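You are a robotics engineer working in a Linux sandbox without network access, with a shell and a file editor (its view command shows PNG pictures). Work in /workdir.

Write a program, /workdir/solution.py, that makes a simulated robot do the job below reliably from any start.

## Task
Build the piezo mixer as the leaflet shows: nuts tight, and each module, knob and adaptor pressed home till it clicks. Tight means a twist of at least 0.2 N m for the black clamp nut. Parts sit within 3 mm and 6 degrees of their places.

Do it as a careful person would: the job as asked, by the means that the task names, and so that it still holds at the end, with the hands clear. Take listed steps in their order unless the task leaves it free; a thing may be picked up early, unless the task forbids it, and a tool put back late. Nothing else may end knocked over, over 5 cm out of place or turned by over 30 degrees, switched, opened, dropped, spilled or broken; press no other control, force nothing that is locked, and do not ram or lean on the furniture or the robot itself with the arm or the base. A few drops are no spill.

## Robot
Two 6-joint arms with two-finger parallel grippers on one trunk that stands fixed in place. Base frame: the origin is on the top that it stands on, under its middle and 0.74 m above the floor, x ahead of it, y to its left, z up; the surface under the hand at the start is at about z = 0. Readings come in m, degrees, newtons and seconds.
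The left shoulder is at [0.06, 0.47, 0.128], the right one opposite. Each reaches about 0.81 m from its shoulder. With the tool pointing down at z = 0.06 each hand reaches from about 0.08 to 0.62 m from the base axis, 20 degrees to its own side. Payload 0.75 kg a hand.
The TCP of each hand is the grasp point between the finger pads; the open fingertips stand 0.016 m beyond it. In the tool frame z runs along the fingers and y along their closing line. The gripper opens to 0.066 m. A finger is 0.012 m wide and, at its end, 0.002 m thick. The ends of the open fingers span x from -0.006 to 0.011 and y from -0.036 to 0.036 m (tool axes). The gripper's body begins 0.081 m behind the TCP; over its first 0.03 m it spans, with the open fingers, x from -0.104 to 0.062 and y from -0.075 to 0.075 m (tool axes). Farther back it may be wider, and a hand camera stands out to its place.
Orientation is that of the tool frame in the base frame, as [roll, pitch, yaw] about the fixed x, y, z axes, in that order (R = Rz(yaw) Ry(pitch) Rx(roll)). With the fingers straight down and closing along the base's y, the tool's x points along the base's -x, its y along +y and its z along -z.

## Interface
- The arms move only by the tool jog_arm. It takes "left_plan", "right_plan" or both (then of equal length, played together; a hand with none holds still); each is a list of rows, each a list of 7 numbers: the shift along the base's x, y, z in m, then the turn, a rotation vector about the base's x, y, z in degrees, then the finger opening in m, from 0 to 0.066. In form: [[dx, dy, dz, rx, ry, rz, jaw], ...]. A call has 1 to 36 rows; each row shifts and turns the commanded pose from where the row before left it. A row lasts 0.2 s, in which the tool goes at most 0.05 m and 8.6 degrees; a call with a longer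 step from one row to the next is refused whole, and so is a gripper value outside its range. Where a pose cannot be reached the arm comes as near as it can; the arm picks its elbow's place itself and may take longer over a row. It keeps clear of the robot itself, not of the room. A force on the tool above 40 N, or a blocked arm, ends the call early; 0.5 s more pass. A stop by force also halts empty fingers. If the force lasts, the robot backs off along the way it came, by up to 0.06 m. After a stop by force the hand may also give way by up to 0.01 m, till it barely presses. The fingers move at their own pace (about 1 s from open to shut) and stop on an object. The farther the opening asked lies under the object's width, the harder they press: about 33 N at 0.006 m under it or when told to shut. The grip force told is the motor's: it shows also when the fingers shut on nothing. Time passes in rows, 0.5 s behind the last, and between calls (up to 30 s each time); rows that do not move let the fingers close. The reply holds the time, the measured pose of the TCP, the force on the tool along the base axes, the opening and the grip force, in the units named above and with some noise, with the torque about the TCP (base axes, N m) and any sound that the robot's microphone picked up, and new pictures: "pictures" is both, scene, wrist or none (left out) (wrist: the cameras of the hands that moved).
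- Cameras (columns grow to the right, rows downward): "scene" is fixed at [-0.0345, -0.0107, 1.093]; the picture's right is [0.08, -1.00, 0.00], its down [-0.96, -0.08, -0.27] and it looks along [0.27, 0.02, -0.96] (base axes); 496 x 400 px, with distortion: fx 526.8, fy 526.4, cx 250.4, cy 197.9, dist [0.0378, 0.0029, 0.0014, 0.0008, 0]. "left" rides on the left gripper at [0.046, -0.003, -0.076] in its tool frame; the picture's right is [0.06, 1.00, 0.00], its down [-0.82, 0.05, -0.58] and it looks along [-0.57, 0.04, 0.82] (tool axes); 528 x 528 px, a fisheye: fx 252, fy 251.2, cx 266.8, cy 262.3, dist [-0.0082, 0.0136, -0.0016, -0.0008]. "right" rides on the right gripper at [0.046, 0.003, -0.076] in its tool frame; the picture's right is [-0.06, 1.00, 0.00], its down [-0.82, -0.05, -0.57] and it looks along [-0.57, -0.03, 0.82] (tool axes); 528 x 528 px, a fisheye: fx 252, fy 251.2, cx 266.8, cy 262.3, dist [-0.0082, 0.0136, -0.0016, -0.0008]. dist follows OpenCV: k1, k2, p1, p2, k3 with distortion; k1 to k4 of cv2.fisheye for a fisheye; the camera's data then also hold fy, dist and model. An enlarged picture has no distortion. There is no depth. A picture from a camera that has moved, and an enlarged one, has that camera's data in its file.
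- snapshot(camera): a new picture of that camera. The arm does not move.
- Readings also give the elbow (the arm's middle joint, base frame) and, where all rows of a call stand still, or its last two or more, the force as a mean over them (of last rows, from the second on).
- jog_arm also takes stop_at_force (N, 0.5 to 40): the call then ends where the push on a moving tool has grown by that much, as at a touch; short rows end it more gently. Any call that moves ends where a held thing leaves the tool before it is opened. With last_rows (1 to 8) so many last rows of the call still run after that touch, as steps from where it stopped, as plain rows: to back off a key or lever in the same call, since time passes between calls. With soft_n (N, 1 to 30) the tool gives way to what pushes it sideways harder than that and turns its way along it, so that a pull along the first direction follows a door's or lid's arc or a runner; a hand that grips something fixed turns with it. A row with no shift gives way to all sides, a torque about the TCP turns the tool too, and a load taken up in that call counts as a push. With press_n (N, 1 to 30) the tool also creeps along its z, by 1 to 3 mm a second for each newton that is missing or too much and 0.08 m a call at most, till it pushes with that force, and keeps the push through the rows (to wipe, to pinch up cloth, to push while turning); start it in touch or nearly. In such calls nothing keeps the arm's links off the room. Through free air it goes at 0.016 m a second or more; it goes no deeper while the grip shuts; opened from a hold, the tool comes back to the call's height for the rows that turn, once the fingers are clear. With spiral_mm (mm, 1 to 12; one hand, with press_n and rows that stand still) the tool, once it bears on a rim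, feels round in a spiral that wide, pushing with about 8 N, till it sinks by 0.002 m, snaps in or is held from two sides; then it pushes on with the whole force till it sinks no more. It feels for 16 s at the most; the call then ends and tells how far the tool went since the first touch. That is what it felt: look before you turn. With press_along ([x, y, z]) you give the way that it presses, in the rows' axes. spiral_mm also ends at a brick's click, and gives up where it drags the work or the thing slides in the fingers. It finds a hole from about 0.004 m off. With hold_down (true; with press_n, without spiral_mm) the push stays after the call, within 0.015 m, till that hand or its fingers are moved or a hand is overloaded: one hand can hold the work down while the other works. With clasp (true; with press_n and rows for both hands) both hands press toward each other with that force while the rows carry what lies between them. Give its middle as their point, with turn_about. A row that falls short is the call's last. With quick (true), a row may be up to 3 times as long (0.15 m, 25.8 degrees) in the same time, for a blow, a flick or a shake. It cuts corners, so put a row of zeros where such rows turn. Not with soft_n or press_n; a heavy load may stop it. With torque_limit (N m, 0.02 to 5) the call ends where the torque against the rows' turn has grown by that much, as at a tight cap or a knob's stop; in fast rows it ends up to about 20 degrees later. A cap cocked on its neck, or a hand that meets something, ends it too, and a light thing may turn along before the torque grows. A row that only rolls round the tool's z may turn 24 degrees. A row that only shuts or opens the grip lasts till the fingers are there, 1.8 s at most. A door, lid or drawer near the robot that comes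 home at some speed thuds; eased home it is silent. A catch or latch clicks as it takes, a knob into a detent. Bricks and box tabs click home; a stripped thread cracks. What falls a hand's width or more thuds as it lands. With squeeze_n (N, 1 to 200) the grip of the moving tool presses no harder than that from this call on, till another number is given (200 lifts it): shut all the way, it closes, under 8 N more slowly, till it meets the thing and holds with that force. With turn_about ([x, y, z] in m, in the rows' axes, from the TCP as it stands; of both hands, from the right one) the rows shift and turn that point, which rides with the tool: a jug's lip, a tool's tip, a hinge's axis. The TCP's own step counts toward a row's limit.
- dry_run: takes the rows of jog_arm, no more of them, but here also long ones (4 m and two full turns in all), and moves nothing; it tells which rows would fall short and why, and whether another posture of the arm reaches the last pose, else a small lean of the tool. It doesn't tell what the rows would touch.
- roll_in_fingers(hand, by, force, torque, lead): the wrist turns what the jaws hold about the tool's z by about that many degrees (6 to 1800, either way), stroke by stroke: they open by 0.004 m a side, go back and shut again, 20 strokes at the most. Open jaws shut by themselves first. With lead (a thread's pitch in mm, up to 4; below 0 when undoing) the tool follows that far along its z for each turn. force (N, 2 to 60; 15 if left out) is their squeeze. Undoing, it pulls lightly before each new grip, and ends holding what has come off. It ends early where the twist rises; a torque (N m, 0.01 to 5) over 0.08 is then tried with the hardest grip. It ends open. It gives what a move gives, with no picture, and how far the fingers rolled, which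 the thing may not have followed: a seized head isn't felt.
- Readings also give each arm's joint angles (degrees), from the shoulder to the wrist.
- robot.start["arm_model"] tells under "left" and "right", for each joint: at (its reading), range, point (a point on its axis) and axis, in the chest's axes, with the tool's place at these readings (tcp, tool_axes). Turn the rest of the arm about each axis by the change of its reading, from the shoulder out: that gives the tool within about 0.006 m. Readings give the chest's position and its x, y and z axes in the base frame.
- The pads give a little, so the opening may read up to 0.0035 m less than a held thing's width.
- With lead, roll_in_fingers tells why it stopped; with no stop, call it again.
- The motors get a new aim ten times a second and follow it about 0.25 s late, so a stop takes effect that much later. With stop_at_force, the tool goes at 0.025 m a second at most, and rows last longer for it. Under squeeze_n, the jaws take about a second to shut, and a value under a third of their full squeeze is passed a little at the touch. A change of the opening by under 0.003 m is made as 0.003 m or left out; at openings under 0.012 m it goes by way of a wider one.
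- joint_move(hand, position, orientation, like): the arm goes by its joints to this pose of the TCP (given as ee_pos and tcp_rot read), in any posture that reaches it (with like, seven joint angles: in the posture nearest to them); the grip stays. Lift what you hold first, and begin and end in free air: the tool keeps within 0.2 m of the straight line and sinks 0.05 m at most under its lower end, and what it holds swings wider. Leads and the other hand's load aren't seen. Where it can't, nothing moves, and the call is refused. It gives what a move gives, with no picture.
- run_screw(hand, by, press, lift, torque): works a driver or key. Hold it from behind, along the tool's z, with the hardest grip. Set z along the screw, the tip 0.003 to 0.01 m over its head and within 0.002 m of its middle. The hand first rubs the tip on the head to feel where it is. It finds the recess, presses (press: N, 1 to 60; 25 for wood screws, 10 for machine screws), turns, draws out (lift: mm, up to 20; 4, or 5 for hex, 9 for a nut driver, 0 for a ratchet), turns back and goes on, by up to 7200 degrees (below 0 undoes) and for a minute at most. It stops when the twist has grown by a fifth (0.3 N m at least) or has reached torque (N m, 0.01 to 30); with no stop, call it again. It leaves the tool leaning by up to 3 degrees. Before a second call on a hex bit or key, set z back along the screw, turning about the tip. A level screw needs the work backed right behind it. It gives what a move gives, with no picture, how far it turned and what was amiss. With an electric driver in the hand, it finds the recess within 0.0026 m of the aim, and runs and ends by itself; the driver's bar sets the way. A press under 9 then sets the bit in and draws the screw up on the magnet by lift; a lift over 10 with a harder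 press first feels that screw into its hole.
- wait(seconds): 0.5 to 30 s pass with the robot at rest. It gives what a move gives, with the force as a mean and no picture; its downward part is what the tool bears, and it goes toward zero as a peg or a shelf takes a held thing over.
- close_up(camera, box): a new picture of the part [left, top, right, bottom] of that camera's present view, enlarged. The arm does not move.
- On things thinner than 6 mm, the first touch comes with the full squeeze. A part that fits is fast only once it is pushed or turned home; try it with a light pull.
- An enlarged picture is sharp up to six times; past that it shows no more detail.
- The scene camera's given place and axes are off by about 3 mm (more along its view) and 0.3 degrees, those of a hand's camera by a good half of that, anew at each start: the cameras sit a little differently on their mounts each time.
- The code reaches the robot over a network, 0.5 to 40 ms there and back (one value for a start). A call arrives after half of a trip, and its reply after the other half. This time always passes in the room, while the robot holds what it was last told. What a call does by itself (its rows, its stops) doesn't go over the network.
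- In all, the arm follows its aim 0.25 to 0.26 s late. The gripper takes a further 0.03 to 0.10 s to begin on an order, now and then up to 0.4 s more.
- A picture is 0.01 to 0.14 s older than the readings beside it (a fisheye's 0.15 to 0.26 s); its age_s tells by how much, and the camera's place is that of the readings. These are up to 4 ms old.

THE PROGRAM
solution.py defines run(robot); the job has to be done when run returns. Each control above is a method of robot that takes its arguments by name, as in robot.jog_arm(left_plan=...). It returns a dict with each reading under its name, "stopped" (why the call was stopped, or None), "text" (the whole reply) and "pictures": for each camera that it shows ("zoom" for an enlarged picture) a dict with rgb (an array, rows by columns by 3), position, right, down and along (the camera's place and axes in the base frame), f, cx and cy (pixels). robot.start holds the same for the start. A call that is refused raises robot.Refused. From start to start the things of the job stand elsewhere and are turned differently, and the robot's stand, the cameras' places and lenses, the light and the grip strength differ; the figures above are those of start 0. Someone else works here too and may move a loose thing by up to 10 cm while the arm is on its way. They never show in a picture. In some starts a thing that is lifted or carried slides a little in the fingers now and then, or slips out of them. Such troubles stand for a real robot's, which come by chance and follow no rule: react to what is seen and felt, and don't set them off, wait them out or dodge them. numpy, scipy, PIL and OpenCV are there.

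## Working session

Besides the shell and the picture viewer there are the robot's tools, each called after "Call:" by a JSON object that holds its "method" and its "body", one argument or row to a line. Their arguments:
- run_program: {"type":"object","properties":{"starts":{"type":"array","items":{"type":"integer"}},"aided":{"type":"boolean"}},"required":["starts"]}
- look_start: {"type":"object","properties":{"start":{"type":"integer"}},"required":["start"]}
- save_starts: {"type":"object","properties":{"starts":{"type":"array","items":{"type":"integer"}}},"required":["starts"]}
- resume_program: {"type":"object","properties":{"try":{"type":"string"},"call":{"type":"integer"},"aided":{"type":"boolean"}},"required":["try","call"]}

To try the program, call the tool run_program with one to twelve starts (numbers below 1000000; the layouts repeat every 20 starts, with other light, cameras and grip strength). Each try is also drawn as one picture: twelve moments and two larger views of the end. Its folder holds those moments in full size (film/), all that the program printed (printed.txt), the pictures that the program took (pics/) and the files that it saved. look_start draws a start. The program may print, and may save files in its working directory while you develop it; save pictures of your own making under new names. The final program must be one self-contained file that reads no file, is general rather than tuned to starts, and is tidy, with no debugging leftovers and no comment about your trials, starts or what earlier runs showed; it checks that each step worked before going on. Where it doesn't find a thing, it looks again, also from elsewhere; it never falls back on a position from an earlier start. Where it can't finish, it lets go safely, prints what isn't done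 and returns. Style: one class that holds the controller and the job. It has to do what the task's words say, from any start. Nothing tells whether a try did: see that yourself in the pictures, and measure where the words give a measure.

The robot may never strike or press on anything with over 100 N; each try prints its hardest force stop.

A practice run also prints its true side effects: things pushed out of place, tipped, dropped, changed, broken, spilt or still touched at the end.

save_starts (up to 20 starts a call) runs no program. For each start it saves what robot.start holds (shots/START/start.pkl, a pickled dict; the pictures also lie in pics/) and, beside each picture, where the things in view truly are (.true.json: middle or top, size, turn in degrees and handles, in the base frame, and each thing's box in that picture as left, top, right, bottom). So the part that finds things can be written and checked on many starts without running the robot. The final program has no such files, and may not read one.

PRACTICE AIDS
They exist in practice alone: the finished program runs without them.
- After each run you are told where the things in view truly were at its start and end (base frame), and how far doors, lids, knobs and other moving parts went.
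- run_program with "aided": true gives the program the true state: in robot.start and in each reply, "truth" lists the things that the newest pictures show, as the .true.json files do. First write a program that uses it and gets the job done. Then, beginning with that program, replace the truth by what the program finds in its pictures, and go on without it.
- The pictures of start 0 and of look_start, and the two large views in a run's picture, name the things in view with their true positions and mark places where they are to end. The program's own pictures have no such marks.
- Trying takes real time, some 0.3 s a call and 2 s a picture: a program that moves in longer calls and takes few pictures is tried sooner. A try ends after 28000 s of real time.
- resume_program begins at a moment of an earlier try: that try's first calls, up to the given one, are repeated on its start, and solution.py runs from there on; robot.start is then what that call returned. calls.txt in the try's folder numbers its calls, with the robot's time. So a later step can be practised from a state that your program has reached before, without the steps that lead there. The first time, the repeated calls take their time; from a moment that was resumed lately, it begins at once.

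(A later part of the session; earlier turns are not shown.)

```bash
cd /workdir && cat src/job.py
```

```text
from see import *
#--
class Job(Seeing):

    # ------------------------------------------------------------ planning

    def seat_for(self, part):
        """The name of the empty seat that a part belongs in, if there is one."""
        seats = self.unfilled[part.kind.name]
        if part.kind.painted:
            return colour_of(part.tint) if colour_of(part.tint) in seats else None
        return min(seats, key=lambda name: np.linalg.norm((self.console @ seats[name] - part.pose)[:2, 3]), default=None)

    def needed(self, kind):
        return [part for part in self.parts if part.kind is kind and self.seat_for(part)]

    def lacking(self, kind):
        """Whether no part is known for one of the empty seats."""
        found = self.needed(kind)
        return len({self.seat_for(part) for part in found} if kind.painted else found) < len(self.unfilled[kind.name])

    def miss(self, part):
        """The shift and turn from its seat to a part."""
        seat = self.seat_for(part)
        return offset(self.console @ part.kind.seats[seat], part.pose) if seat else np.full(6, np.inf)

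    def entered(self, part):
        """Whether a part already sits in or on its seat."""
        miss = self.miss(part)
        return np.hypot(*miss[:2]) < 8 and -15 < miss[2] < part.kind.entry - 2 and angle_between(part.pose[:3, 2], Z) < 12

    def spots(self):
        """Level places at which a part may be set down."""
        on_mat = [(x, y * side, 0) for side in (1, -1) for x, y in (
            (-112, 125), (-112, 170), (-112, 225), (-50, 180), (-50, 250), (15, 190), (15, 260), (80, 200), (80, 270))]
        on_table = [(-215, y, -MAT_TOP) for y in (0, 50, -50, 110, -110, 180, -180)]
        return carry(self.mat, on_mat + on_table)

    def opening(self, arm, tool, width, things):
        """The room that the fingers have on their way to and from a grip, and the opening that leaves them most."""
        best = -np.inf, OPEN
        nears = tool, shifted(tool, 25 * Z), *(tool @ pose(-back * Z) for back in (12, 28, APPROACH))
        for spare in SPARES:
            if best[0] < spare / 2:
                best = max(best, (min(spare / 2, *(self.room(arm, near, things, width + spare) for near in nears)), width + spare))
        return best

    def plan(self, part):
        """The first move on the cheapest way of a part to its seat, by way of other resting places if need be.

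        Costs are kept for each rest, spin of the part, arm and grip. They begin as a matter of reach;
        room is checked only for those that the cheapest way would use, until one way has passed.
        """
        kind, arms, things = part.kind, list(self.arms.values()), self.things(part)
        if kind.round:
            part.pose = part.pose @ pose(turn=(heading(part.pose[2, :2]) - 90) * Z)
        holder = next((arm for arm in arms if arm.held is part), None)
        holds, widths = kind.holds, kind.widths
        if holder:
            holder.hold = inverse(part.pose) @ holder.pose
            holds, widths = np.array([holder.hold, *holds]), [part.width, *widths]
        seat = self.seat_for(part)
        rests = np.array([part.pose, self.console @ kind.seats[seat] if seat else part.pose,
                          *(shifted(rest, spot) for spot in self.spots() for rest in kind.rests)])
        tools = rests[:, None, None] @ kind.spins[:, None] @ holds
        cost = np.stack([strain(arm, tools) for arm in arms], axis=2)
        cost[1] += ((tilt_of(tools[1]) / (1 if kind is NUT else 8)) ** 2)[:, None]
        cost[2:] += np.where(rests[2:, 2, 2] > 0.9, 0, 5)[:, None, None, None]
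        for arm, tool in self.failures:
            alike = np.abs(tools - tool)
            cost[:, :, int(arm is arms[1])] += 15 * ((alike[..., :3, 3] < 15).all(axis=-1)
                                                     & (alike[..., :3, :3] < 0.4).all(axis=(-1, -2)))
        cramp = np.zeros(cost.shape)
        for grip, width in enumerate(widths):
            balls, rows = hand_balls(round(width + SPARES[0])), (kind.rests[:, None] @ kind.spins @ holds[grip])[..., 2, :]
            over_ground = (rows[..., :3] @ balls[:, :3].T + rows[..., 3:] - balls[:, 3]).min(axis=2)
            cramp[2:, :, :, grip] = np.tile(cramp_of(over_ground), (len(self.spots()), 1))[..., None]
        cost += cramp
        checked = np.zeros(cost.shape, bool)
        if holder:
            cost[0] = np.inf
            cost[0, 0, int(holder is arms[1]), 0], checked[0] = 0, True
            cost[1, :, :, 0] += 0 if seat and part.misses < 2 else np.inf
        for _ in range(1500):
            way = cheapest_way(cost.min(axis=1).reshape(len(rests), -1), 12)
            if not way:
                return None
            total, ends = way
            ends = [(rest, cost[rest, :, hold // len(holds), hold % len(holds)].argmin(), *divmod(hold, len(holds)))
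                    for rest, hold in ends]
            end = next((end for end in ends if not checked[end]), None)
            if end is None:
                (_, spin, side, grip), (rest, last_spin, _, _) = ends[:2]
                return SimpleNamespace(cost=total, arm=arms[side], hold=kind.spins[spin] @ holds[grip], width=widths[grip],
                                       goal=rests[rest] @ kind.spins[last_spin], seat=seat if rest == 1 else None)
            rest, spin, side, grip = end
            checked[end] = True
            outline = carry(rests[rest], kind.rough.edges[:, :3])
            if rest > 1 and clearance(np.column_stack([outline, np.zeros(len(outline))]),
                                      [thing for thing in things if thing[0] is not MAT]) < 14:
                cost[rest] = np.inf
                continue
            room, _ = self.opening(arms[side], tools[rest, spin, grip], widths[grip], things)
            cost[end] += max(cramp_of(room) - cramp[end] - 0.2, 0)
        return None

    # ------------------------------------------------------------ handling

    def choose(self, kind):
        """The part of a kind that is easiest to fit next, and its first move."""
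        if self.lacking(kind) and (self.last_seen is not None or not self.needed(kind)):
            self.hunt(kind)
        if not self.needed(kind):
            raise Setback(f"no {kind.name} is to be found")
        moves = [(move, part) for part in self.needed(kind) for move in [self.plan(part)] if move]
        if not moves:
            for part in self.needed(kind):
                self.lose(part)
            raise Setback(f"no hand can get at the {kind.name}")
        return min(moves, key=lambda item: item[0].cost - 100 * self.entered(item[1]))

    def take(self, kind):
        """Grip a part; it is lifted unless it already sits at its seat."""
        move, part = self.choose(kind)
        arm = move.arm
        self.log('move', None, move, part)
        self.attempt = arm, part.pose @ move.hold
        self.set_jaw(arm, self.opening(arm, part.pose @ move.hold, move.width, self.things(part))[1])
        self.travel(arm, part.pose @ move.hold @ pose(-APPROACH * Z))
        views = self.details(arm, kind, part.pose)
        fit = self.fit_near(views, part)
        self.log('near', views[-1], fit, part)
        if not self.sure(fit):
            self.lose(part)
            raise Setback(f"the {kind.name} is not where it had been")
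        part.pose = fit.pose
        self.note_colour(part, views[-1], part.pose)
        if np.hypot(*self.miss(part)[:2]) < 30:
            self.check_console(arm, kind.seats[self.seat_for(part)])
        tool = part.pose @ move.hold
        self.settle(arm, tool @ pose(-18 * Z), 0.8, 4)
        self.glide(arm, tool, 3)
        self.log('at', None, offset(tool, arm.pose), arm)
        if offset(arm.pose, tool)[2] > 3 and arm.force[2] > 8:
            self.lose(part)
            raise Setback(f"the fingers met something on their way to the {kind.name}")
        if offset(arm.pose, tool)[2] > 1.2:
            self.glide(arm, tool @ pose(offset(arm.pose, tool)[2] * Z), 3)
        self.relax(arm)
        self.set_jaw(arm, 0)
        self.log('shut', None, offset(tool, arm.pose), arm)
        if arm.gap < move.width - 4:
            self.lose(part)
        if not -4 < arm.gap - move.width < 2 or offset(arm.pose, tool)[2] > 4:
            raise Setback(f"the fingers did not close well on the {kind.name}")
        grasped = inverse(arm.pose) @ part.pose
        off_centre = carry(grasped, carry(move.hold, (2.5, 0, 11)))[1]
        arm.held, arm.hold = part, inverse(shifted(grasped, -off_centre * Y))
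        part.width, part.misses = move.width, 0
        if not self.entered(part) or kind is BAR or part.pushes % 3 == 2 and kind is not NUT:
            part.fast = False
            self.glide(arm, shifted(upright(part.pose) @ arm.hold if self.entered(part) else arm.pose, LIFT * Z), 5)
            self.check_hold(arm)
        return arm

    def release(self, arm):
        """Open the fingers and draw them back."""
        part, arm.held = arm.held, None
        self.set_jaw(arm, self.opening(arm, arm.pose, part.width, self.things(part))[1])
        self.glide(arm, arm.pose @ pose(-APPROACH * Z), 6)

    def set_down(self, arm, depth):
        """Lower the held part until something bears it, and let go."""
        self.lower(arm, depth)
        self.bear(arm, np.zeros(3))
        self.log('down', None, arm.held.pose[:3, 3], arm)
        self.release(arm)

    def deliver(self, arm):
        """Take the held part to its seat, or to a place from where it can be gripped better."""
        part, kind = arm.held, arm.held.kind
        if self.entered(part):
            return self.send_home(arm, self.seat_for(part))
        move = self.plan(part)
        if not move and part.misses:
            part.misses = 0
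            move = self.plan(part)
        if not move:
            self.set_down(arm, part.pose[2, 3] + 10)
            self.lose(part)
            raise Setback(f"there was no good place for the {kind.name}")
        self.log('move', None, move, part)
        self.attempt = arm, move.goal @ arm.hold
        self.travel(arm, shifted(move.goal, LIFT * Z) @ arm.hold)
        slide = self.check_hold(arm)
        if slide is None and move.seat:
            part.misses += 1
            raise Setback(f"the {kind.name} is not to be seen in the fingers")
        if slide and slide > 3:
            return None
        if not move.seat:
            self.settle(arm, shifted(move.goal, 12 * Z) @ arm.hold, 2, 2)
            return self.set_down(arm, 27)
        if self.seat_for(part) == move.seat or not kind.painted:
            self.check_console(arm, kind.seats[move.seat])
            self.enter(arm, move)
            self.send_home(arm, move.seat)

    def enter(self, arm, move):
        """Lower the held part into the mouth of its seat."""
        part, kind = arm.held, arm.held.kind
        seat = kind.seats[move.seat]
        spin = min(kind.spins, key=lambda spin: np.abs(offset(self.console @ seat @ spin, move.goal)[3:]).sum())
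        over = lambda height: self.console @ seat @ pose(height * Z) @ spin @ arm.hold
        height = lambda: offset(self.console @ seat, part.pose)[2]
        self.settle(arm, over(kind.entry + 10), 1, 2)
        self.check_hold(arm)
        self.check_console(arm, seat)
        self.settle(arm, over(kind.entry + 3.5), 0.35, 8)
        self.log('over', None, offset(over(kind.entry + 3.5), arm.pose), arm)
        self.clicked = False
        self.glide(arm, over(kind.entry - 5.5), 1.5)
        self.log('in', None, offset(over(kind.entry - 5.5), arm.pose), arm)
        if height() > kind.entry - 2.5 or kind is BAR and arm.force[2] > 6.5:
            self.feel(arm, 2 if kind is BAR else 3)
            self.log('spiral', None, offset(over(0), arm.pose), arm)
        part.fast = self.clicked
        if height() > kind.entry - 2.5 and not part.fast:
            part.misses += 1
            self.glide(arm, over(LIFT), 5)
            raise Setback(f"the {kind.name} did not go in")
        if angle_between(part.pose[:3, 2], Z) > 1.5 and not part.fast:
            self.glide(arm, upright(part.pose) @ arm.hold, 1.5)
            self.log('upright', None, offset(over(0), arm.pose), arm)
        if height() > 12:
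            self.glide(arm, shifted(intended(arm), (11 - height()) * Z), 2)
            self.log('deep', None, offset(over(11), arm.pose), arm)

    def regrip(self, arm, part):
        """Let go of a nut on its stud, turn the wrist back and grip it anew."""
        def grip(rise):
            stud = pose(part.pose[:3, 3], self.console[:3, :3])
            return stud @ hand_pose((0, 0, 23 + rise), heading(-arm.pose[:3, 0] @ stud[:3, :3]))

        self.set_jaw(arm, part.width + 12)
        self.glide(arm, grip(8), 4)
        self.roll(arm, -STROKE / 2 - arm.meant[5])
        views = self.details(arm, NUT, part.pose, 1.4)
        fit = self.fit_near(views, part)
        self.log('nut', views[-1], fit, part)
        if not self.sure(fit):
            self.lose(part)
            raise Setback("the clamp nut is not to be seen on its stud")
        self.console = shifted(self.console, (fit.pose - part.pose)[:3, 3] * (1, 1, 0))
        part.pose = fit.pose
        self.settle(arm, grip(0), 0.7, 3)
        self.relax(arm)
        self.set_jaw(arm, 0)
        self.log('shut', None, shortfall(arm.pose, grip(0)), arm)
        if abs(arm.gap - part.width) > 4:
            raise Setback("the fingers did not close on the clamp nut")

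    def twists(self, arm, part):
        """Turn a nut on by small steps while the grip lasts, and give the twist that it withstands at each."""
        for _ in range(5):
            if arm.gap > part.width - 3:
                self.roll(arm, 9)
                self.log('twist', None, arm.twist, arm)
                yield arm.twist

    def tighten(self, arm):
        """Run the held nut down its stud, stroke by stroke; tells whether it came tight."""
        self.lower(arm, 12)
        self.bear(arm, np.zeros(3))
        part, arm.held = arm.held, None
        hardest, stopped, tight = [0, 0], False, False
        for _ in range(16):
            self.regrip(arm, part)
            firm = False
            for twist in self.twists(arm, part) if stopped else ():
                hardest, firm = sorted([*hardest, twist])[1:], firm or twist > 0.2
                tight = np.mean(hardest) > TWIST - 0.01 * min(self.setbacks, 5)
                if tight:
                    break
            if tight:
                break
            if not firm:
                stopped = self.roll(arm, STROKE / 2 - arm.meant[5], 12, torque_limit=0.15)
                self.log('stroke', None, stopped, round(arm.meant[5]), arm.twist, arm)
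        arm.held, arm.hold = part, inverse(part.pose) @ arm.pose
        return tight

    def lay(self, arm, seat):
        """Let the held bar down its studs, with a nudge where it catches; lift it off again if it has missed one."""
        bar = arm.held
        for _ in range(2):
            self.lower(arm, 20)
            self.bear(arm, np.zeros(3))
            self.log('lay', None, self.miss(bar), arm)
            if self.miss(bar)[2] < 3:
                break
            self.push(arm, NUDGE, 5)
        self.check_hold(arm)
        self.check_console(arm, seat)
        holes = carry(inverse(self.console @ seat) @ bar.pose, [(0, y, 0) for _, y in STUDS])
        self.log('holes', None, holes.ravel())
        if np.abs(holes[:, 0]).max() > 3.5 or holes[:, 2].mean() > 5:
            bar.misses += 1
            self.glide(arm, shifted(upright(bar.pose) @ arm.hold, LIFT * Z), 5)
            raise Setback("the locking bar did not go down on its studs")

    def click_in(self, arm, part, way):
        """Push a part home over the way that it still has to go."""
        self.clicked = part.fast
        try:
            self.push(arm, PUSH, way + 3)
        finally:
            part.fast = self.clicked

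    def press_top(self, arm, part):
        """Press a part home with the tips of the shut fingers, which cannot slide down its sides."""
        opening, above = arm.jaw, intended(arm)
        tool = pose(carry(part.pose, part.kind.top), above[:3, :3]) @ pose((-2.5, 0, -16))
        self.set_jaw(arm, 0)
        self.settle(arm, shifted(tool, 7 * Z), 0.7, 4)
        self.lower(arm, 12)
        self.log('top', None, offset(tool, arm.pose), arm)
        self.click_in(arm, part, self.miss(part)[2] + (arm.pose - tool)[2, 3] + 3)
        self.log('pressed', None, offset(tool, arm.pose), arm, part.fast)
        self.glide(arm, above, 6)
        self.set_jaw(arm, opening)

    def inspect(self, arm, part, seat):
        """Look how a part sits in its seat; tells whether it was to be seen there."""
        self.check_console(arm, seat)
        views = self.details(arm, part.kind, part.pose)
        fit = self.fit_in_socket(views, part.kind, self.console @ seat, part)
        self.log('seated', views[-1], fit, part, offset(self.console @ seat, fit.pose), part.tint)
        if self.sure(fit):
            part.pose = fit.pose
        return self.sure(fit)

    def send_home(self, arm, name):
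        """Press, lay or screw the held part home, let go of it and see whether it sits right."""
        part, kind = arm.held, arm.held.kind
        seat = kind.seats[name]
        height = lambda: offset(self.console @ seat, part.pose)[2]
        part.pushes += 1
        if kind is NUT:
            part.fast = self.tighten(arm)
        elif kind is BAR:
            self.lay(arm, seat)
        else:
            self.click_in(arm, part, height())
        self.log('home', None, offset(self.console @ seat, part.pose), arm, part.fast)
        self.release(arm)
        seen = self.inspect(arm, part, seat)
        if seen and kind.top and not part.fast:
            self.press_top(arm, part)
            seen = self.inspect(arm, part, seat)
        if not seen:
            home = part.fast
        elif part.fast or kind is BAR:
            home = height() < 2.5
        else:
            home = height() < 1 and part.pushes > 1 and kind is not NUT
        if not home:
            raise Setback(f"the {kind.name} is not quite home")
        self.built = joined(self.built, moved(kind.rough, seat[:3, 3]))
        self.parts = [other for other in self.parts if other is not part]
        del self.unfilled[kind.name][name]
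        self.setbacks, self.failures = 0, []

    def recover(self):
        """Get a hand that has met trouble back into free air."""
        for arm in self.arms.values():
            if arm.parked or arm.held and self.entered(arm.held):
                continue
            if not arm.held:
                self.set_jaw(arm, max(arm.jaw, arm.gap + SPARES[1]))
            if self.room(arm, arm.pose, self.things(arm.held)) < 15 or np.linalg.norm(arm.force) > 15:
                self.glide(arm, shifted(arm.pose, LIFT * Z) if arm.held else arm.pose @ pose(-APPROACH * Z), 6)

    def step(self, kind):
        """Fit all parts of one kind."""
        troubled = False
        for _ in range(8 * len(kind.seats) + 20):
            if not self.unfilled[kind.name] or self.setbacks > 12:
                break
            try:
                if troubled:
                    self.recover()
                troubled, self.attempt = False, None
                self.deliver(next((arm for arm in self.arms.values() if arm.held), None) or self.take(kind))
            except Setback as setback:
                print(f"Trying again: {setback}.")
                troubled = True
                self.setbacks += 1
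                self.failures += [self.attempt] if self.attempt else []
        if self.unfilled[kind.name]:
            raise Setback(f"the next {kind.name} would not go on")

    def withdraw(self, arm):
        """Put down what a hand still holds and take it out of the way."""
        try:
            if arm.held:
                self.set_down(arm, 0 if self.entered(arm.held) else arm.held.pose[2, 3] + 10)
            self.park(arm)
        except Setback as setback:
            print(f"The {arm.side} hand stays where it is: {setback}.")

    def run(self):
        try:
            self.survey()
            for kind in STEPS:
                self.step(kind)
        except Setback as setback:
            print(f"Giving up: {setback}.")
        for arm in sorted(self.arms.values(), key=lambda arm: arm.parked):
            self.withdraw(arm)
        undone = [f"{kind} ({', '.join(seats)})" for kind, seats in self.unfilled.items() if seats]
        print("Not done: " + "; ".join(undone) if undone else "The mixer is built.")
```

```bash
cd /workdir && cat src/ctl.py
```

```text
from parts import *
#--
class Setback(Exception):
    """A step did not work out; the job goes on from what is then seen."""


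class Control:
    def __init__(self, robot):
        self.robot = robot
        self.arms = {side: arm_of(robot.start, side) for side in ("left", "right")}
        self.console = self.mat = self.leaflet = self.rack = None
        self.built = CONSOLE   # the console with all that has been fitted to it
        self.parts = []        # the loose parts that have been found
        self.unfilled = {kind.name: dict(kind.seats) for kind in STEPS}
        self.clicked = False
        self.setbacks = 0      # since a part last went home
        self.attempt = None    # the arm and the pose at which it is about to work
        self.failures = []     # the attempts that went wrong
        self.last_seen = None  # where a part went missing
        self.examined = []

    # ------------------------------------------------------------ what stands where

    def things(self, but=None):
        """Shape and pose of all that is known to stand on the table."""
        fixtures = [(self.built, self.console), (RACK, self.rack), (MAT, self.mat), (WALLS, self.mat),
                    (LEAFLET, self.leaflet), (POLE, pose()),
                    *((ARM_BASE, pose(arm.shoulder * (1, 1, 0))) for arm in self.arms.values())]
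        return [(solid, frame) for solid, frame in fixtures if frame is not None] + self.loose(but)

    def loose(self, but=None):
        return [(part.kind.shape, part.pose) for part in self.parts if part is not but]

    def lose(self, part):
        """Forget a part that is no longer where it was known to be."""
        self.parts = [other for other in self.parts if other is not part]
        self.last_seen = part.pose[:3, 3]

    def room(self, arm, tool, things, jaw=None):
        """How much room the hand, its load and the forearm have at a pose."""
        hand = hand_balls(round(jaw or (arm.gap if arm.held else arm.jaw)))
        _, elbow, wrist, _ = links(arm, joints(arm, tool))
        balls = [np.column_stack([carry(tool, hand[:, :3]), hand[:, 3]]),
                 np.column_stack([np.linspace(wrist[:3, 3], elbow[:3, 3], 8), [50] * 7 + [105]])]
        if arm.held and not jaw:
            points = carry(tool @ inverse(arm.hold), arm.held.kind.rough.edges[:, :3])
            balls.append(np.column_stack([points, np.zeros(len(points))]))
        balls = np.vstack(balls)
        return clearance(balls, things, min(30, (balls[:, 2] - balls[:, 3]).min()))

    # ------------------------------------------------------------ moving

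    def call(self, control, **arguments):
        try:
            reply = getattr(self.robot, control)(**arguments)
        except self.robot.Refused as refusal:
            raise Setback(f"the robot refused a call: {refusal}") from None
        for side, arm in self.arms.items():
            if side + "_ee_pos" in reply:
                arm.read = read_pose(reply, side)
                arm.pose = true_pose(arm, arm.read, arm.error)
                arm.gap = 1000 * reply[side + "_finger_gap"]
                arm.force = np.array(reply[side + "_force"])
                arm.twist = reply[side + "_torque"][2]
                if arm.held:
                    arm.held.pose = arm.pose @ inverse(arm.hold)
        self.clicked |= "snap" in reply["text"] or "click" in reply["text"]
        return reply

    def send(self, arm, aims, swing=8.3, **options):
        """Run the commanded pose through a list of poses; tells whether a stop that was asked for has ended it."""
        aims = [arm.aim] + [aim for start, end in zip([arm.aim, *aims], aims) for aim in between(start, end, 48, swing)]
        for first in range(0, len(aims) - 1, 36):
            batch = aims[first:first + 37]
            rows = [[*((end - start)[:3, 3] / 1000).tolist(), *turn_of(end @ inverse(start)).tolist(), arm.jaw / 1000]
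                    for start, end in zip(batch, batch[1:])]
            reply = self.call("jog_arm", **{arm.side + "_plan": rows}, **options)
            arm.aim = batch[-1]
            trouble = reply["stopped"] or "out of reach" in reply["text"] and "out of reach"
            if trouble or "is now the measured one" in reply["text"]:
                rebase(arm)
            if arm.held and (arm.gap < arm.held.width - 5 or "left the tool" in str(trouble)):
                part, arm.held, self.attempt = arm.held, None, None
                self.lose(part)
                raise Setback(f"the {part.kind.name} slipped out of the {arm.side} hand")
            if trouble and ("spiral_mm" in options or "torque_limit" in options and "torque" in trouble):
                return True
            if trouble:
                raise Setback(f"the {arm.side} hand stopped: {trouble}")
        return False

    def follow(self, arm, path):
        """Lead the joints along a path. Where one turns back, its friction is taken up first."""
        aims = []
        for q in np.clip(path, arm.low - 5, arm.high + 5) - arm.error[:6]:
            before, arm.way = arm.way, np.clip(arm.way + (q - arm.meant) / FINEST, -1, 1)
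            if np.abs(arm.way - before)[1:3].max() > 1:
                aims.append(command(arm))
            arm.meant = q
            aims.append(command(arm))
        self.send(arm, aims + aims[-1:])

    def learn(self, arm, gain):
        arm.bias = arm.bias + gain * shortfall(arm.read, links(arm, arm.meant)[3])

    def glide(self, arm, goal, pace=12.0):
        """Move straight to a pose."""
        self.follow(arm, [joints(arm, step) for step in between(intended(arm), goal, pace, 5)])

    def settle(self, arm, goal, within, tries=6):
        """Come down on a pose, each time with the same run-up, until the hand rests close enough to it."""
        q = joints(arm, goal)
        for attempt in range(tries):
            if attempt:
                self.learn(arm, max(1 / attempt, 0.5))
            self.follow(arm, [joints(arm, step) for step in between(intended(arm), links(arm, q + RUN_UP)[3], 10, 5)]
                        + [q + RUN_UP * share for share in (1, 0.8, 0.6, 0.4, 0.2, 0)])
            miss = shortfall(arm.pose, goal)
            self.log('settle', None, attempt, miss)
            if np.hypot(*miss[:2]) < within * (1 + 0.1 * attempt) and abs(miss[2]) < 1.2 and np.abs(miss[3:]).max() < 0.7:
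                return

    def relax(self, arm):
        """Stop leaning on the joints' friction, which gives way as soon as the fingers or the wrist shake the arm."""
        arm.way = 0.4 * arm.way
        self.send(arm, [command(arm)])

    def roll(self, arm, by, pace=20.0, **options):
        """Turn the last joint alone; tells whether the twist has stopped it."""
        aims = []
        for _ in range(3):
            arm.meant = arm.meant + by / 3 * np.eye(6)[5]
            aims.append(command(arm))
        return self.send(arm, aims, pace, **options)

    def lower(self, arm, depth, pace=3.0):
        """Sink by up to some depth, a step at a time; tells whether something has stopped the hand."""
        start, force = intended(arm), arm.force[2]
        head_start = (arm.pose - start)[2, 3]
        for step in between(start, shifted(start, -depth * Z), pace, 5):
            self.glide(arm, step, 1.6)
            lag = (arm.pose - step)[2, 3] - head_start
            self.log('lower', None, round(lag, 1), arm)
            if lag > 4.5 or arm.force[2] - force > 5:
                return True
        return False

    def feel(self, arm, within):
        """Feel round for a hole in which the held part can sink."""
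        self.send(arm, [arm.aim] * 8, press_n=9, press_along=[0, 0, -1], spiral_mm=within)

    def bear(self, arm, effort):
        """Exert a force from the height that the hand is at; the softness of the joints meters it."""
        here = shifted(intended(arm), (arm.pose - intended(arm))[2, 3] * Z)
        arm.meant, arm.way = joints(arm, here) - arm.error[:6], np.array([0, 1, 1, 0, -1, 0])
        aim = command(arm, leverage(arm, joints(arm, here), here[:3, 3] - 15 * Z) @ effort / STIFFNESS)
        self.send(arm, [*between(arm.aim, aim, 4, 0.7), aim])

    def push(self, arm, most, depth):
        """Push straight down, harder and harder, until it clicks or the force or depth is at its most; then ease off."""
        effort, floor = -4 * Z, arm.pose[2, 3] - depth
        while effort[2] > -most - 15 and arm.force[2] < most and arm.pose[2, 3] > floor and not self.clicked:
            effort += np.r_[0.4 * arm.force[:2], -min(4, most + 1 - arm.force[2])]
            self.bear(arm, effort)
            self.log('push', None, effort, arm)
        if self.clicked:
            effort[2] = max(effort[2], -25)
            self.bear(arm, effort)
            self.log('push', None, effort, arm)
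        self.bear(arm, effort + np.r_[0.4 * arm.force[:2], max(arm.force[2] - 3, 0)])
        self.log('eased', None, effort, arm)

    def route(self, arm, goal):
        """A joint path to a pose that keeps clear of everything, rising and drawing in as far as it has to."""
        if slack(arm, goal) < -2:
            raise Setback(f"the {arm.side} hand cannot reach that far")
        things = self.things(arm.held)
        ends = [arm.pose, goal]
        tight = [min(self.room(arm, end, things) - 3, 20) for end in ends]
        best = -18, None
        for rise, draw in ((0, 0), (40, 0), (40, 25), (90, 0), (90, 50), (10, 60), (60, 120), (140, 100), (10, 150),
                           (100, 220), (200, 200)):
            bends = [shifted(end, rise * Z - unit((end[:3, 3] - arm.shoulder) * (1, 1, 0))
                             * np.clip(np.hypot(*(end[:2, 3] - arm.shoulder[:2])) - 260, 0, draw)) for end in ends]
            if best[0] >= 0 or rise and min(slack(arm, bend) for bend in bends) < -3:
                continue
            stops = [joints(arm, stop) for stop in (ends[0], *bends, ends[1])]
            path = np.vstack([np.linspace(a, b, 1 + int(np.ceil(np.abs(b - a) @ STRIDE)))[1:]
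                              for a, b in zip(stops, stops[1:])])
            spare = 0
            for tool in (links(arm, q)[3] for q in path):
                if spare > best[0]:
                    room = self.room(arm, tool, things)
                    wanted = min(20, *(least + 0.15 * np.linalg.norm((tool - end)[:3, 3]) for least, end in zip(tight, ends)))
                    spare = min(spare, room - wanted if room > min(*tight, 4) else -np.inf)
            if spare > best[0]:
                best = spare, path
        if best[1] is None:
            raise Setback(f"the {arm.side} hand has no free way")
        return best[1]

    def travel(self, arm, goal):
        """Take a hand through free air to a pose, after parking the other one."""
        for other in self.arms.values():
            if other is not arm and not other.parked:
                self.park(other)
        arm.parked = False
        self.follow(arm, self.route(arm, goal))
        self.log('travel', None, shortfall(arm.pose, goal))
        self.learn(arm, 0.6)

    def park(self, arm):
        self.follow(arm, self.route(arm, hand_pose(arm.shoulder + (220, -60 * arm.sign, 110), -15 * arm.sign)))
        arm.parked = True

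    def set_jaw(self, arm, opening, **options):
        arm.jaw = float(np.clip(opening, 0, OPEN))
        self.send(arm, [arm.aim], **options)

    # ------------------------------------------------------------ pictures

    def picture(self, arm, points=None, margin=1.15):
        """A picture from a hand's camera: all of it, or enlarged around some points."""
        if points is None:
            view = view_of(self.call("snapshot", camera=arm.side)["pictures"][arm.side])
        else:
            size = arm.lens.size
            pixels = project(arm.lens, carry(inverse(arm.pose @ arm.mount), points))
            low, high = np.clip([pixels.min(axis=0), pixels.max(axis=0)], 0, size)
            half = size / 2 * np.clip((margin * (high - low) / size).max(), 1 / 6, 0.6)
            middle = np.clip((low + high) / 2, half, size - half)
            box = np.round(np.r_[middle - half, middle + half]).astype(int).tolist()
            view = view_of(self.call("close_up", camera=arm.side, box=box)["pictures"]["zoom"])
        view.given = view.pose
        view.pose = true_camera(arm, arm.read, view.given, arm.error)
        view.others = [(finger_shape(arm.gap), arm.pose)]
        return view

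    def view_from_above(self, arm, target, away, yaw=0.0, lean=0.0, ahead=0.0):
        """Bring a hand's camera over a point, tipping the hand as far as reach and room require.

        ahead is the angle by which the point lies off the fingers' direction, toward the picture's middle.
        """
        across = np.cross(unit((target - arm.shoulder) * (1, 1, 0)), Z)
        for tip, nearer in sorted(itertools.product((0, 6, 12, 18, 24, 32, -10, -20), (1, 0.85)),
                                  key=lambda way: abs(way[0]) - 100 * way[1]):
            tool = pose(turn=tip * across) @ hand_pose((0, 0, 0), yaw, lean)
            sight = (tool @ pose(turn=-ahead * Y))[:3, 2]
            tool = shifted(tool, target - away * nearer * sight - (tool @ arm.mount)[:3, 3])
            if slack(arm, tool) > 4 and self.room(arm, tool, self.things(arm.held)) > 20:
                self.travel(arm, tool)
                return True
        return False

    def search(self, view, solid, guesses, reach, spread, others=(), keep=6):
        """Slide a shape over a picture from each guess, by up to reach mm, and fit it at the best places."""
        back = inverse(view.pose)
        others = [*view.others, *others]
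        pixels = reach * view.focal[0] / np.linalg.norm((back @ guesses[0])[:3, 3])
        shrink = max(1, round(pixels / 16))
        found = [(score, view.pose @ frame, guess) for guess in guesses for score, frame in slide_edges(
            view, solid, back @ guess, [(s, back @ f) for s, f in others], pixels, shrink)]
        found.sort(key=lambda item: -item[0])
        reaches = np.geomspace(2 + 3 * shrink, 2, 7)
        return best_of(*(fit_edges([(view, others)], solid, level(view, frame, guess), spread, reaches, guess)
                         for _, frame, guess in found[:keep]))

    def solve_arms(self):
        """The joint offsets and the console's pose that explain best where the cameras saw the console."""
        arms = list(self.arms.values())
        sigma = np.r_[np.tile([1, 1, 1, 3, 2, 3, 1.7, 1.7, 1.7, 0.2, 0.2, 0.2], 2), 50, 50, 0.3, 0.05, 0.05, 10]
        guess = pose((*self.console[:2, 3], CONSOLE_TOP), heading(self.console[:3, 0]) * Z)

        def residuals(x):
            console = guess @ pose(x[24:27], x[27:])
            misses = [offset(true_camera(arm, read, read, x[12 * i:12 * i + 12]), console @ tool)
                      / np.repeat([0.4, 0.13], 3) for i, arm in enumerate(arms) for read, tool in arm.fixes]
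            return np.concatenate([x / sigma, *(miss / (1 + miss @ miss / 40) ** 0.25 for miss in misses)])

        x = least_squares(residuals, np.r_[arms[0].error, arms[1].error, np.zeros(6)], x_scale=sigma, max_nfev=10).x
        self.console = guess @ pose(x[24:27], x[27:])
        for i, arm in enumerate(arms):
            arm.error = x[12 * i:12 * i + 12]
            arm.pose = true_pose(arm, arm.read, arm.error)

    def sure(self, fit, least=0.55):
        """Whether a fit is good enough. After setbacks less is asked, as the light may hide some edges."""
        return fit.share > least - 0.03 * min(self.setbacks, 5)

    def find_console(self, arm):
        """Look for the console all over the middle of the table."""
        best, spread = NO_FIT, [60, 60, 1.5, 0.3, 0.3, 6] if arm.fixes else [60, 60, 15, 5, 5, 6]
        for x, y in ((320, 50), (260, 120), (380, 120)):
            self.view_from_above(arm, np.array([x, y * arm.sign, CONSOLE_TOP]), 290, -15 * arm.sign)
            guesses = [pose((x + dx, dy, CONSOLE_TOP), yaw * Z)
                       for dx in (0, -70, 70) for dy in (0, -80, 80) for yaw in range(-30, 31, 5)]
            fit = self.search(self.picture(arm), self.built, guesses, 45, spread, self.loose(), 10)
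            best = max(best, fit, key=lambda fit: fit.share)
            if best.share > 0.7:
                break
        if not self.sure(best, 0.5):
            raise Setback("the console is not to be seen")
        return best.pose

    def calibrate(self, arm):
        """Learn where a hand truly is by looking at the console from several sides."""
        self.console = self.find_console(arm)
        for yaw, lean, y, away in ((0, 10, 40, 240), (-110, -10, 40, 190), (-20, 28, 70, 180), (80, 10, 50, 180),
                                   (130, 22, 70, 180), (-30, -18, 0, 180), (-70, 15, 80, 170), (30, 0, 90, 170)):
            target = carry(self.console, (-10, y * arm.sign, 0))
            if len(arm.fixes) >= 6 or not self.view_from_above(arm, target, away, yaw * arm.sign, lean):
                continue
            view = self.picture(arm, target + [(x, y, 0) for x in (-65, 70) for y in (-80, 80)], 1.0)
            fit = self.search(view, self.built, [self.console @ pose(turn=turn * Z) for turn in (0, -2, 2)], 16,
                              [20] * 3 + [8] * 3)
            self.log('cal', view, fit)
            if fit.share > 0.7:
                arm.fixes.append((arm.read, inverse(fit.pose) @ view.pose @ inverse(view.given) @ arm.read))
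                self.solve_arms()
                self.mat = self.console @ pose((-10, 0, MAT_TOP - CONSOLE_TOP))
                self.leaflet = self.mat @ pose((172, 0, -MAT_TOP), 25 * Y)
        if len(arm.fixes) < 4:
            raise Setback(f"the {arm.side} camera did not see the console well enough")

    def log(self, *a): pass
```

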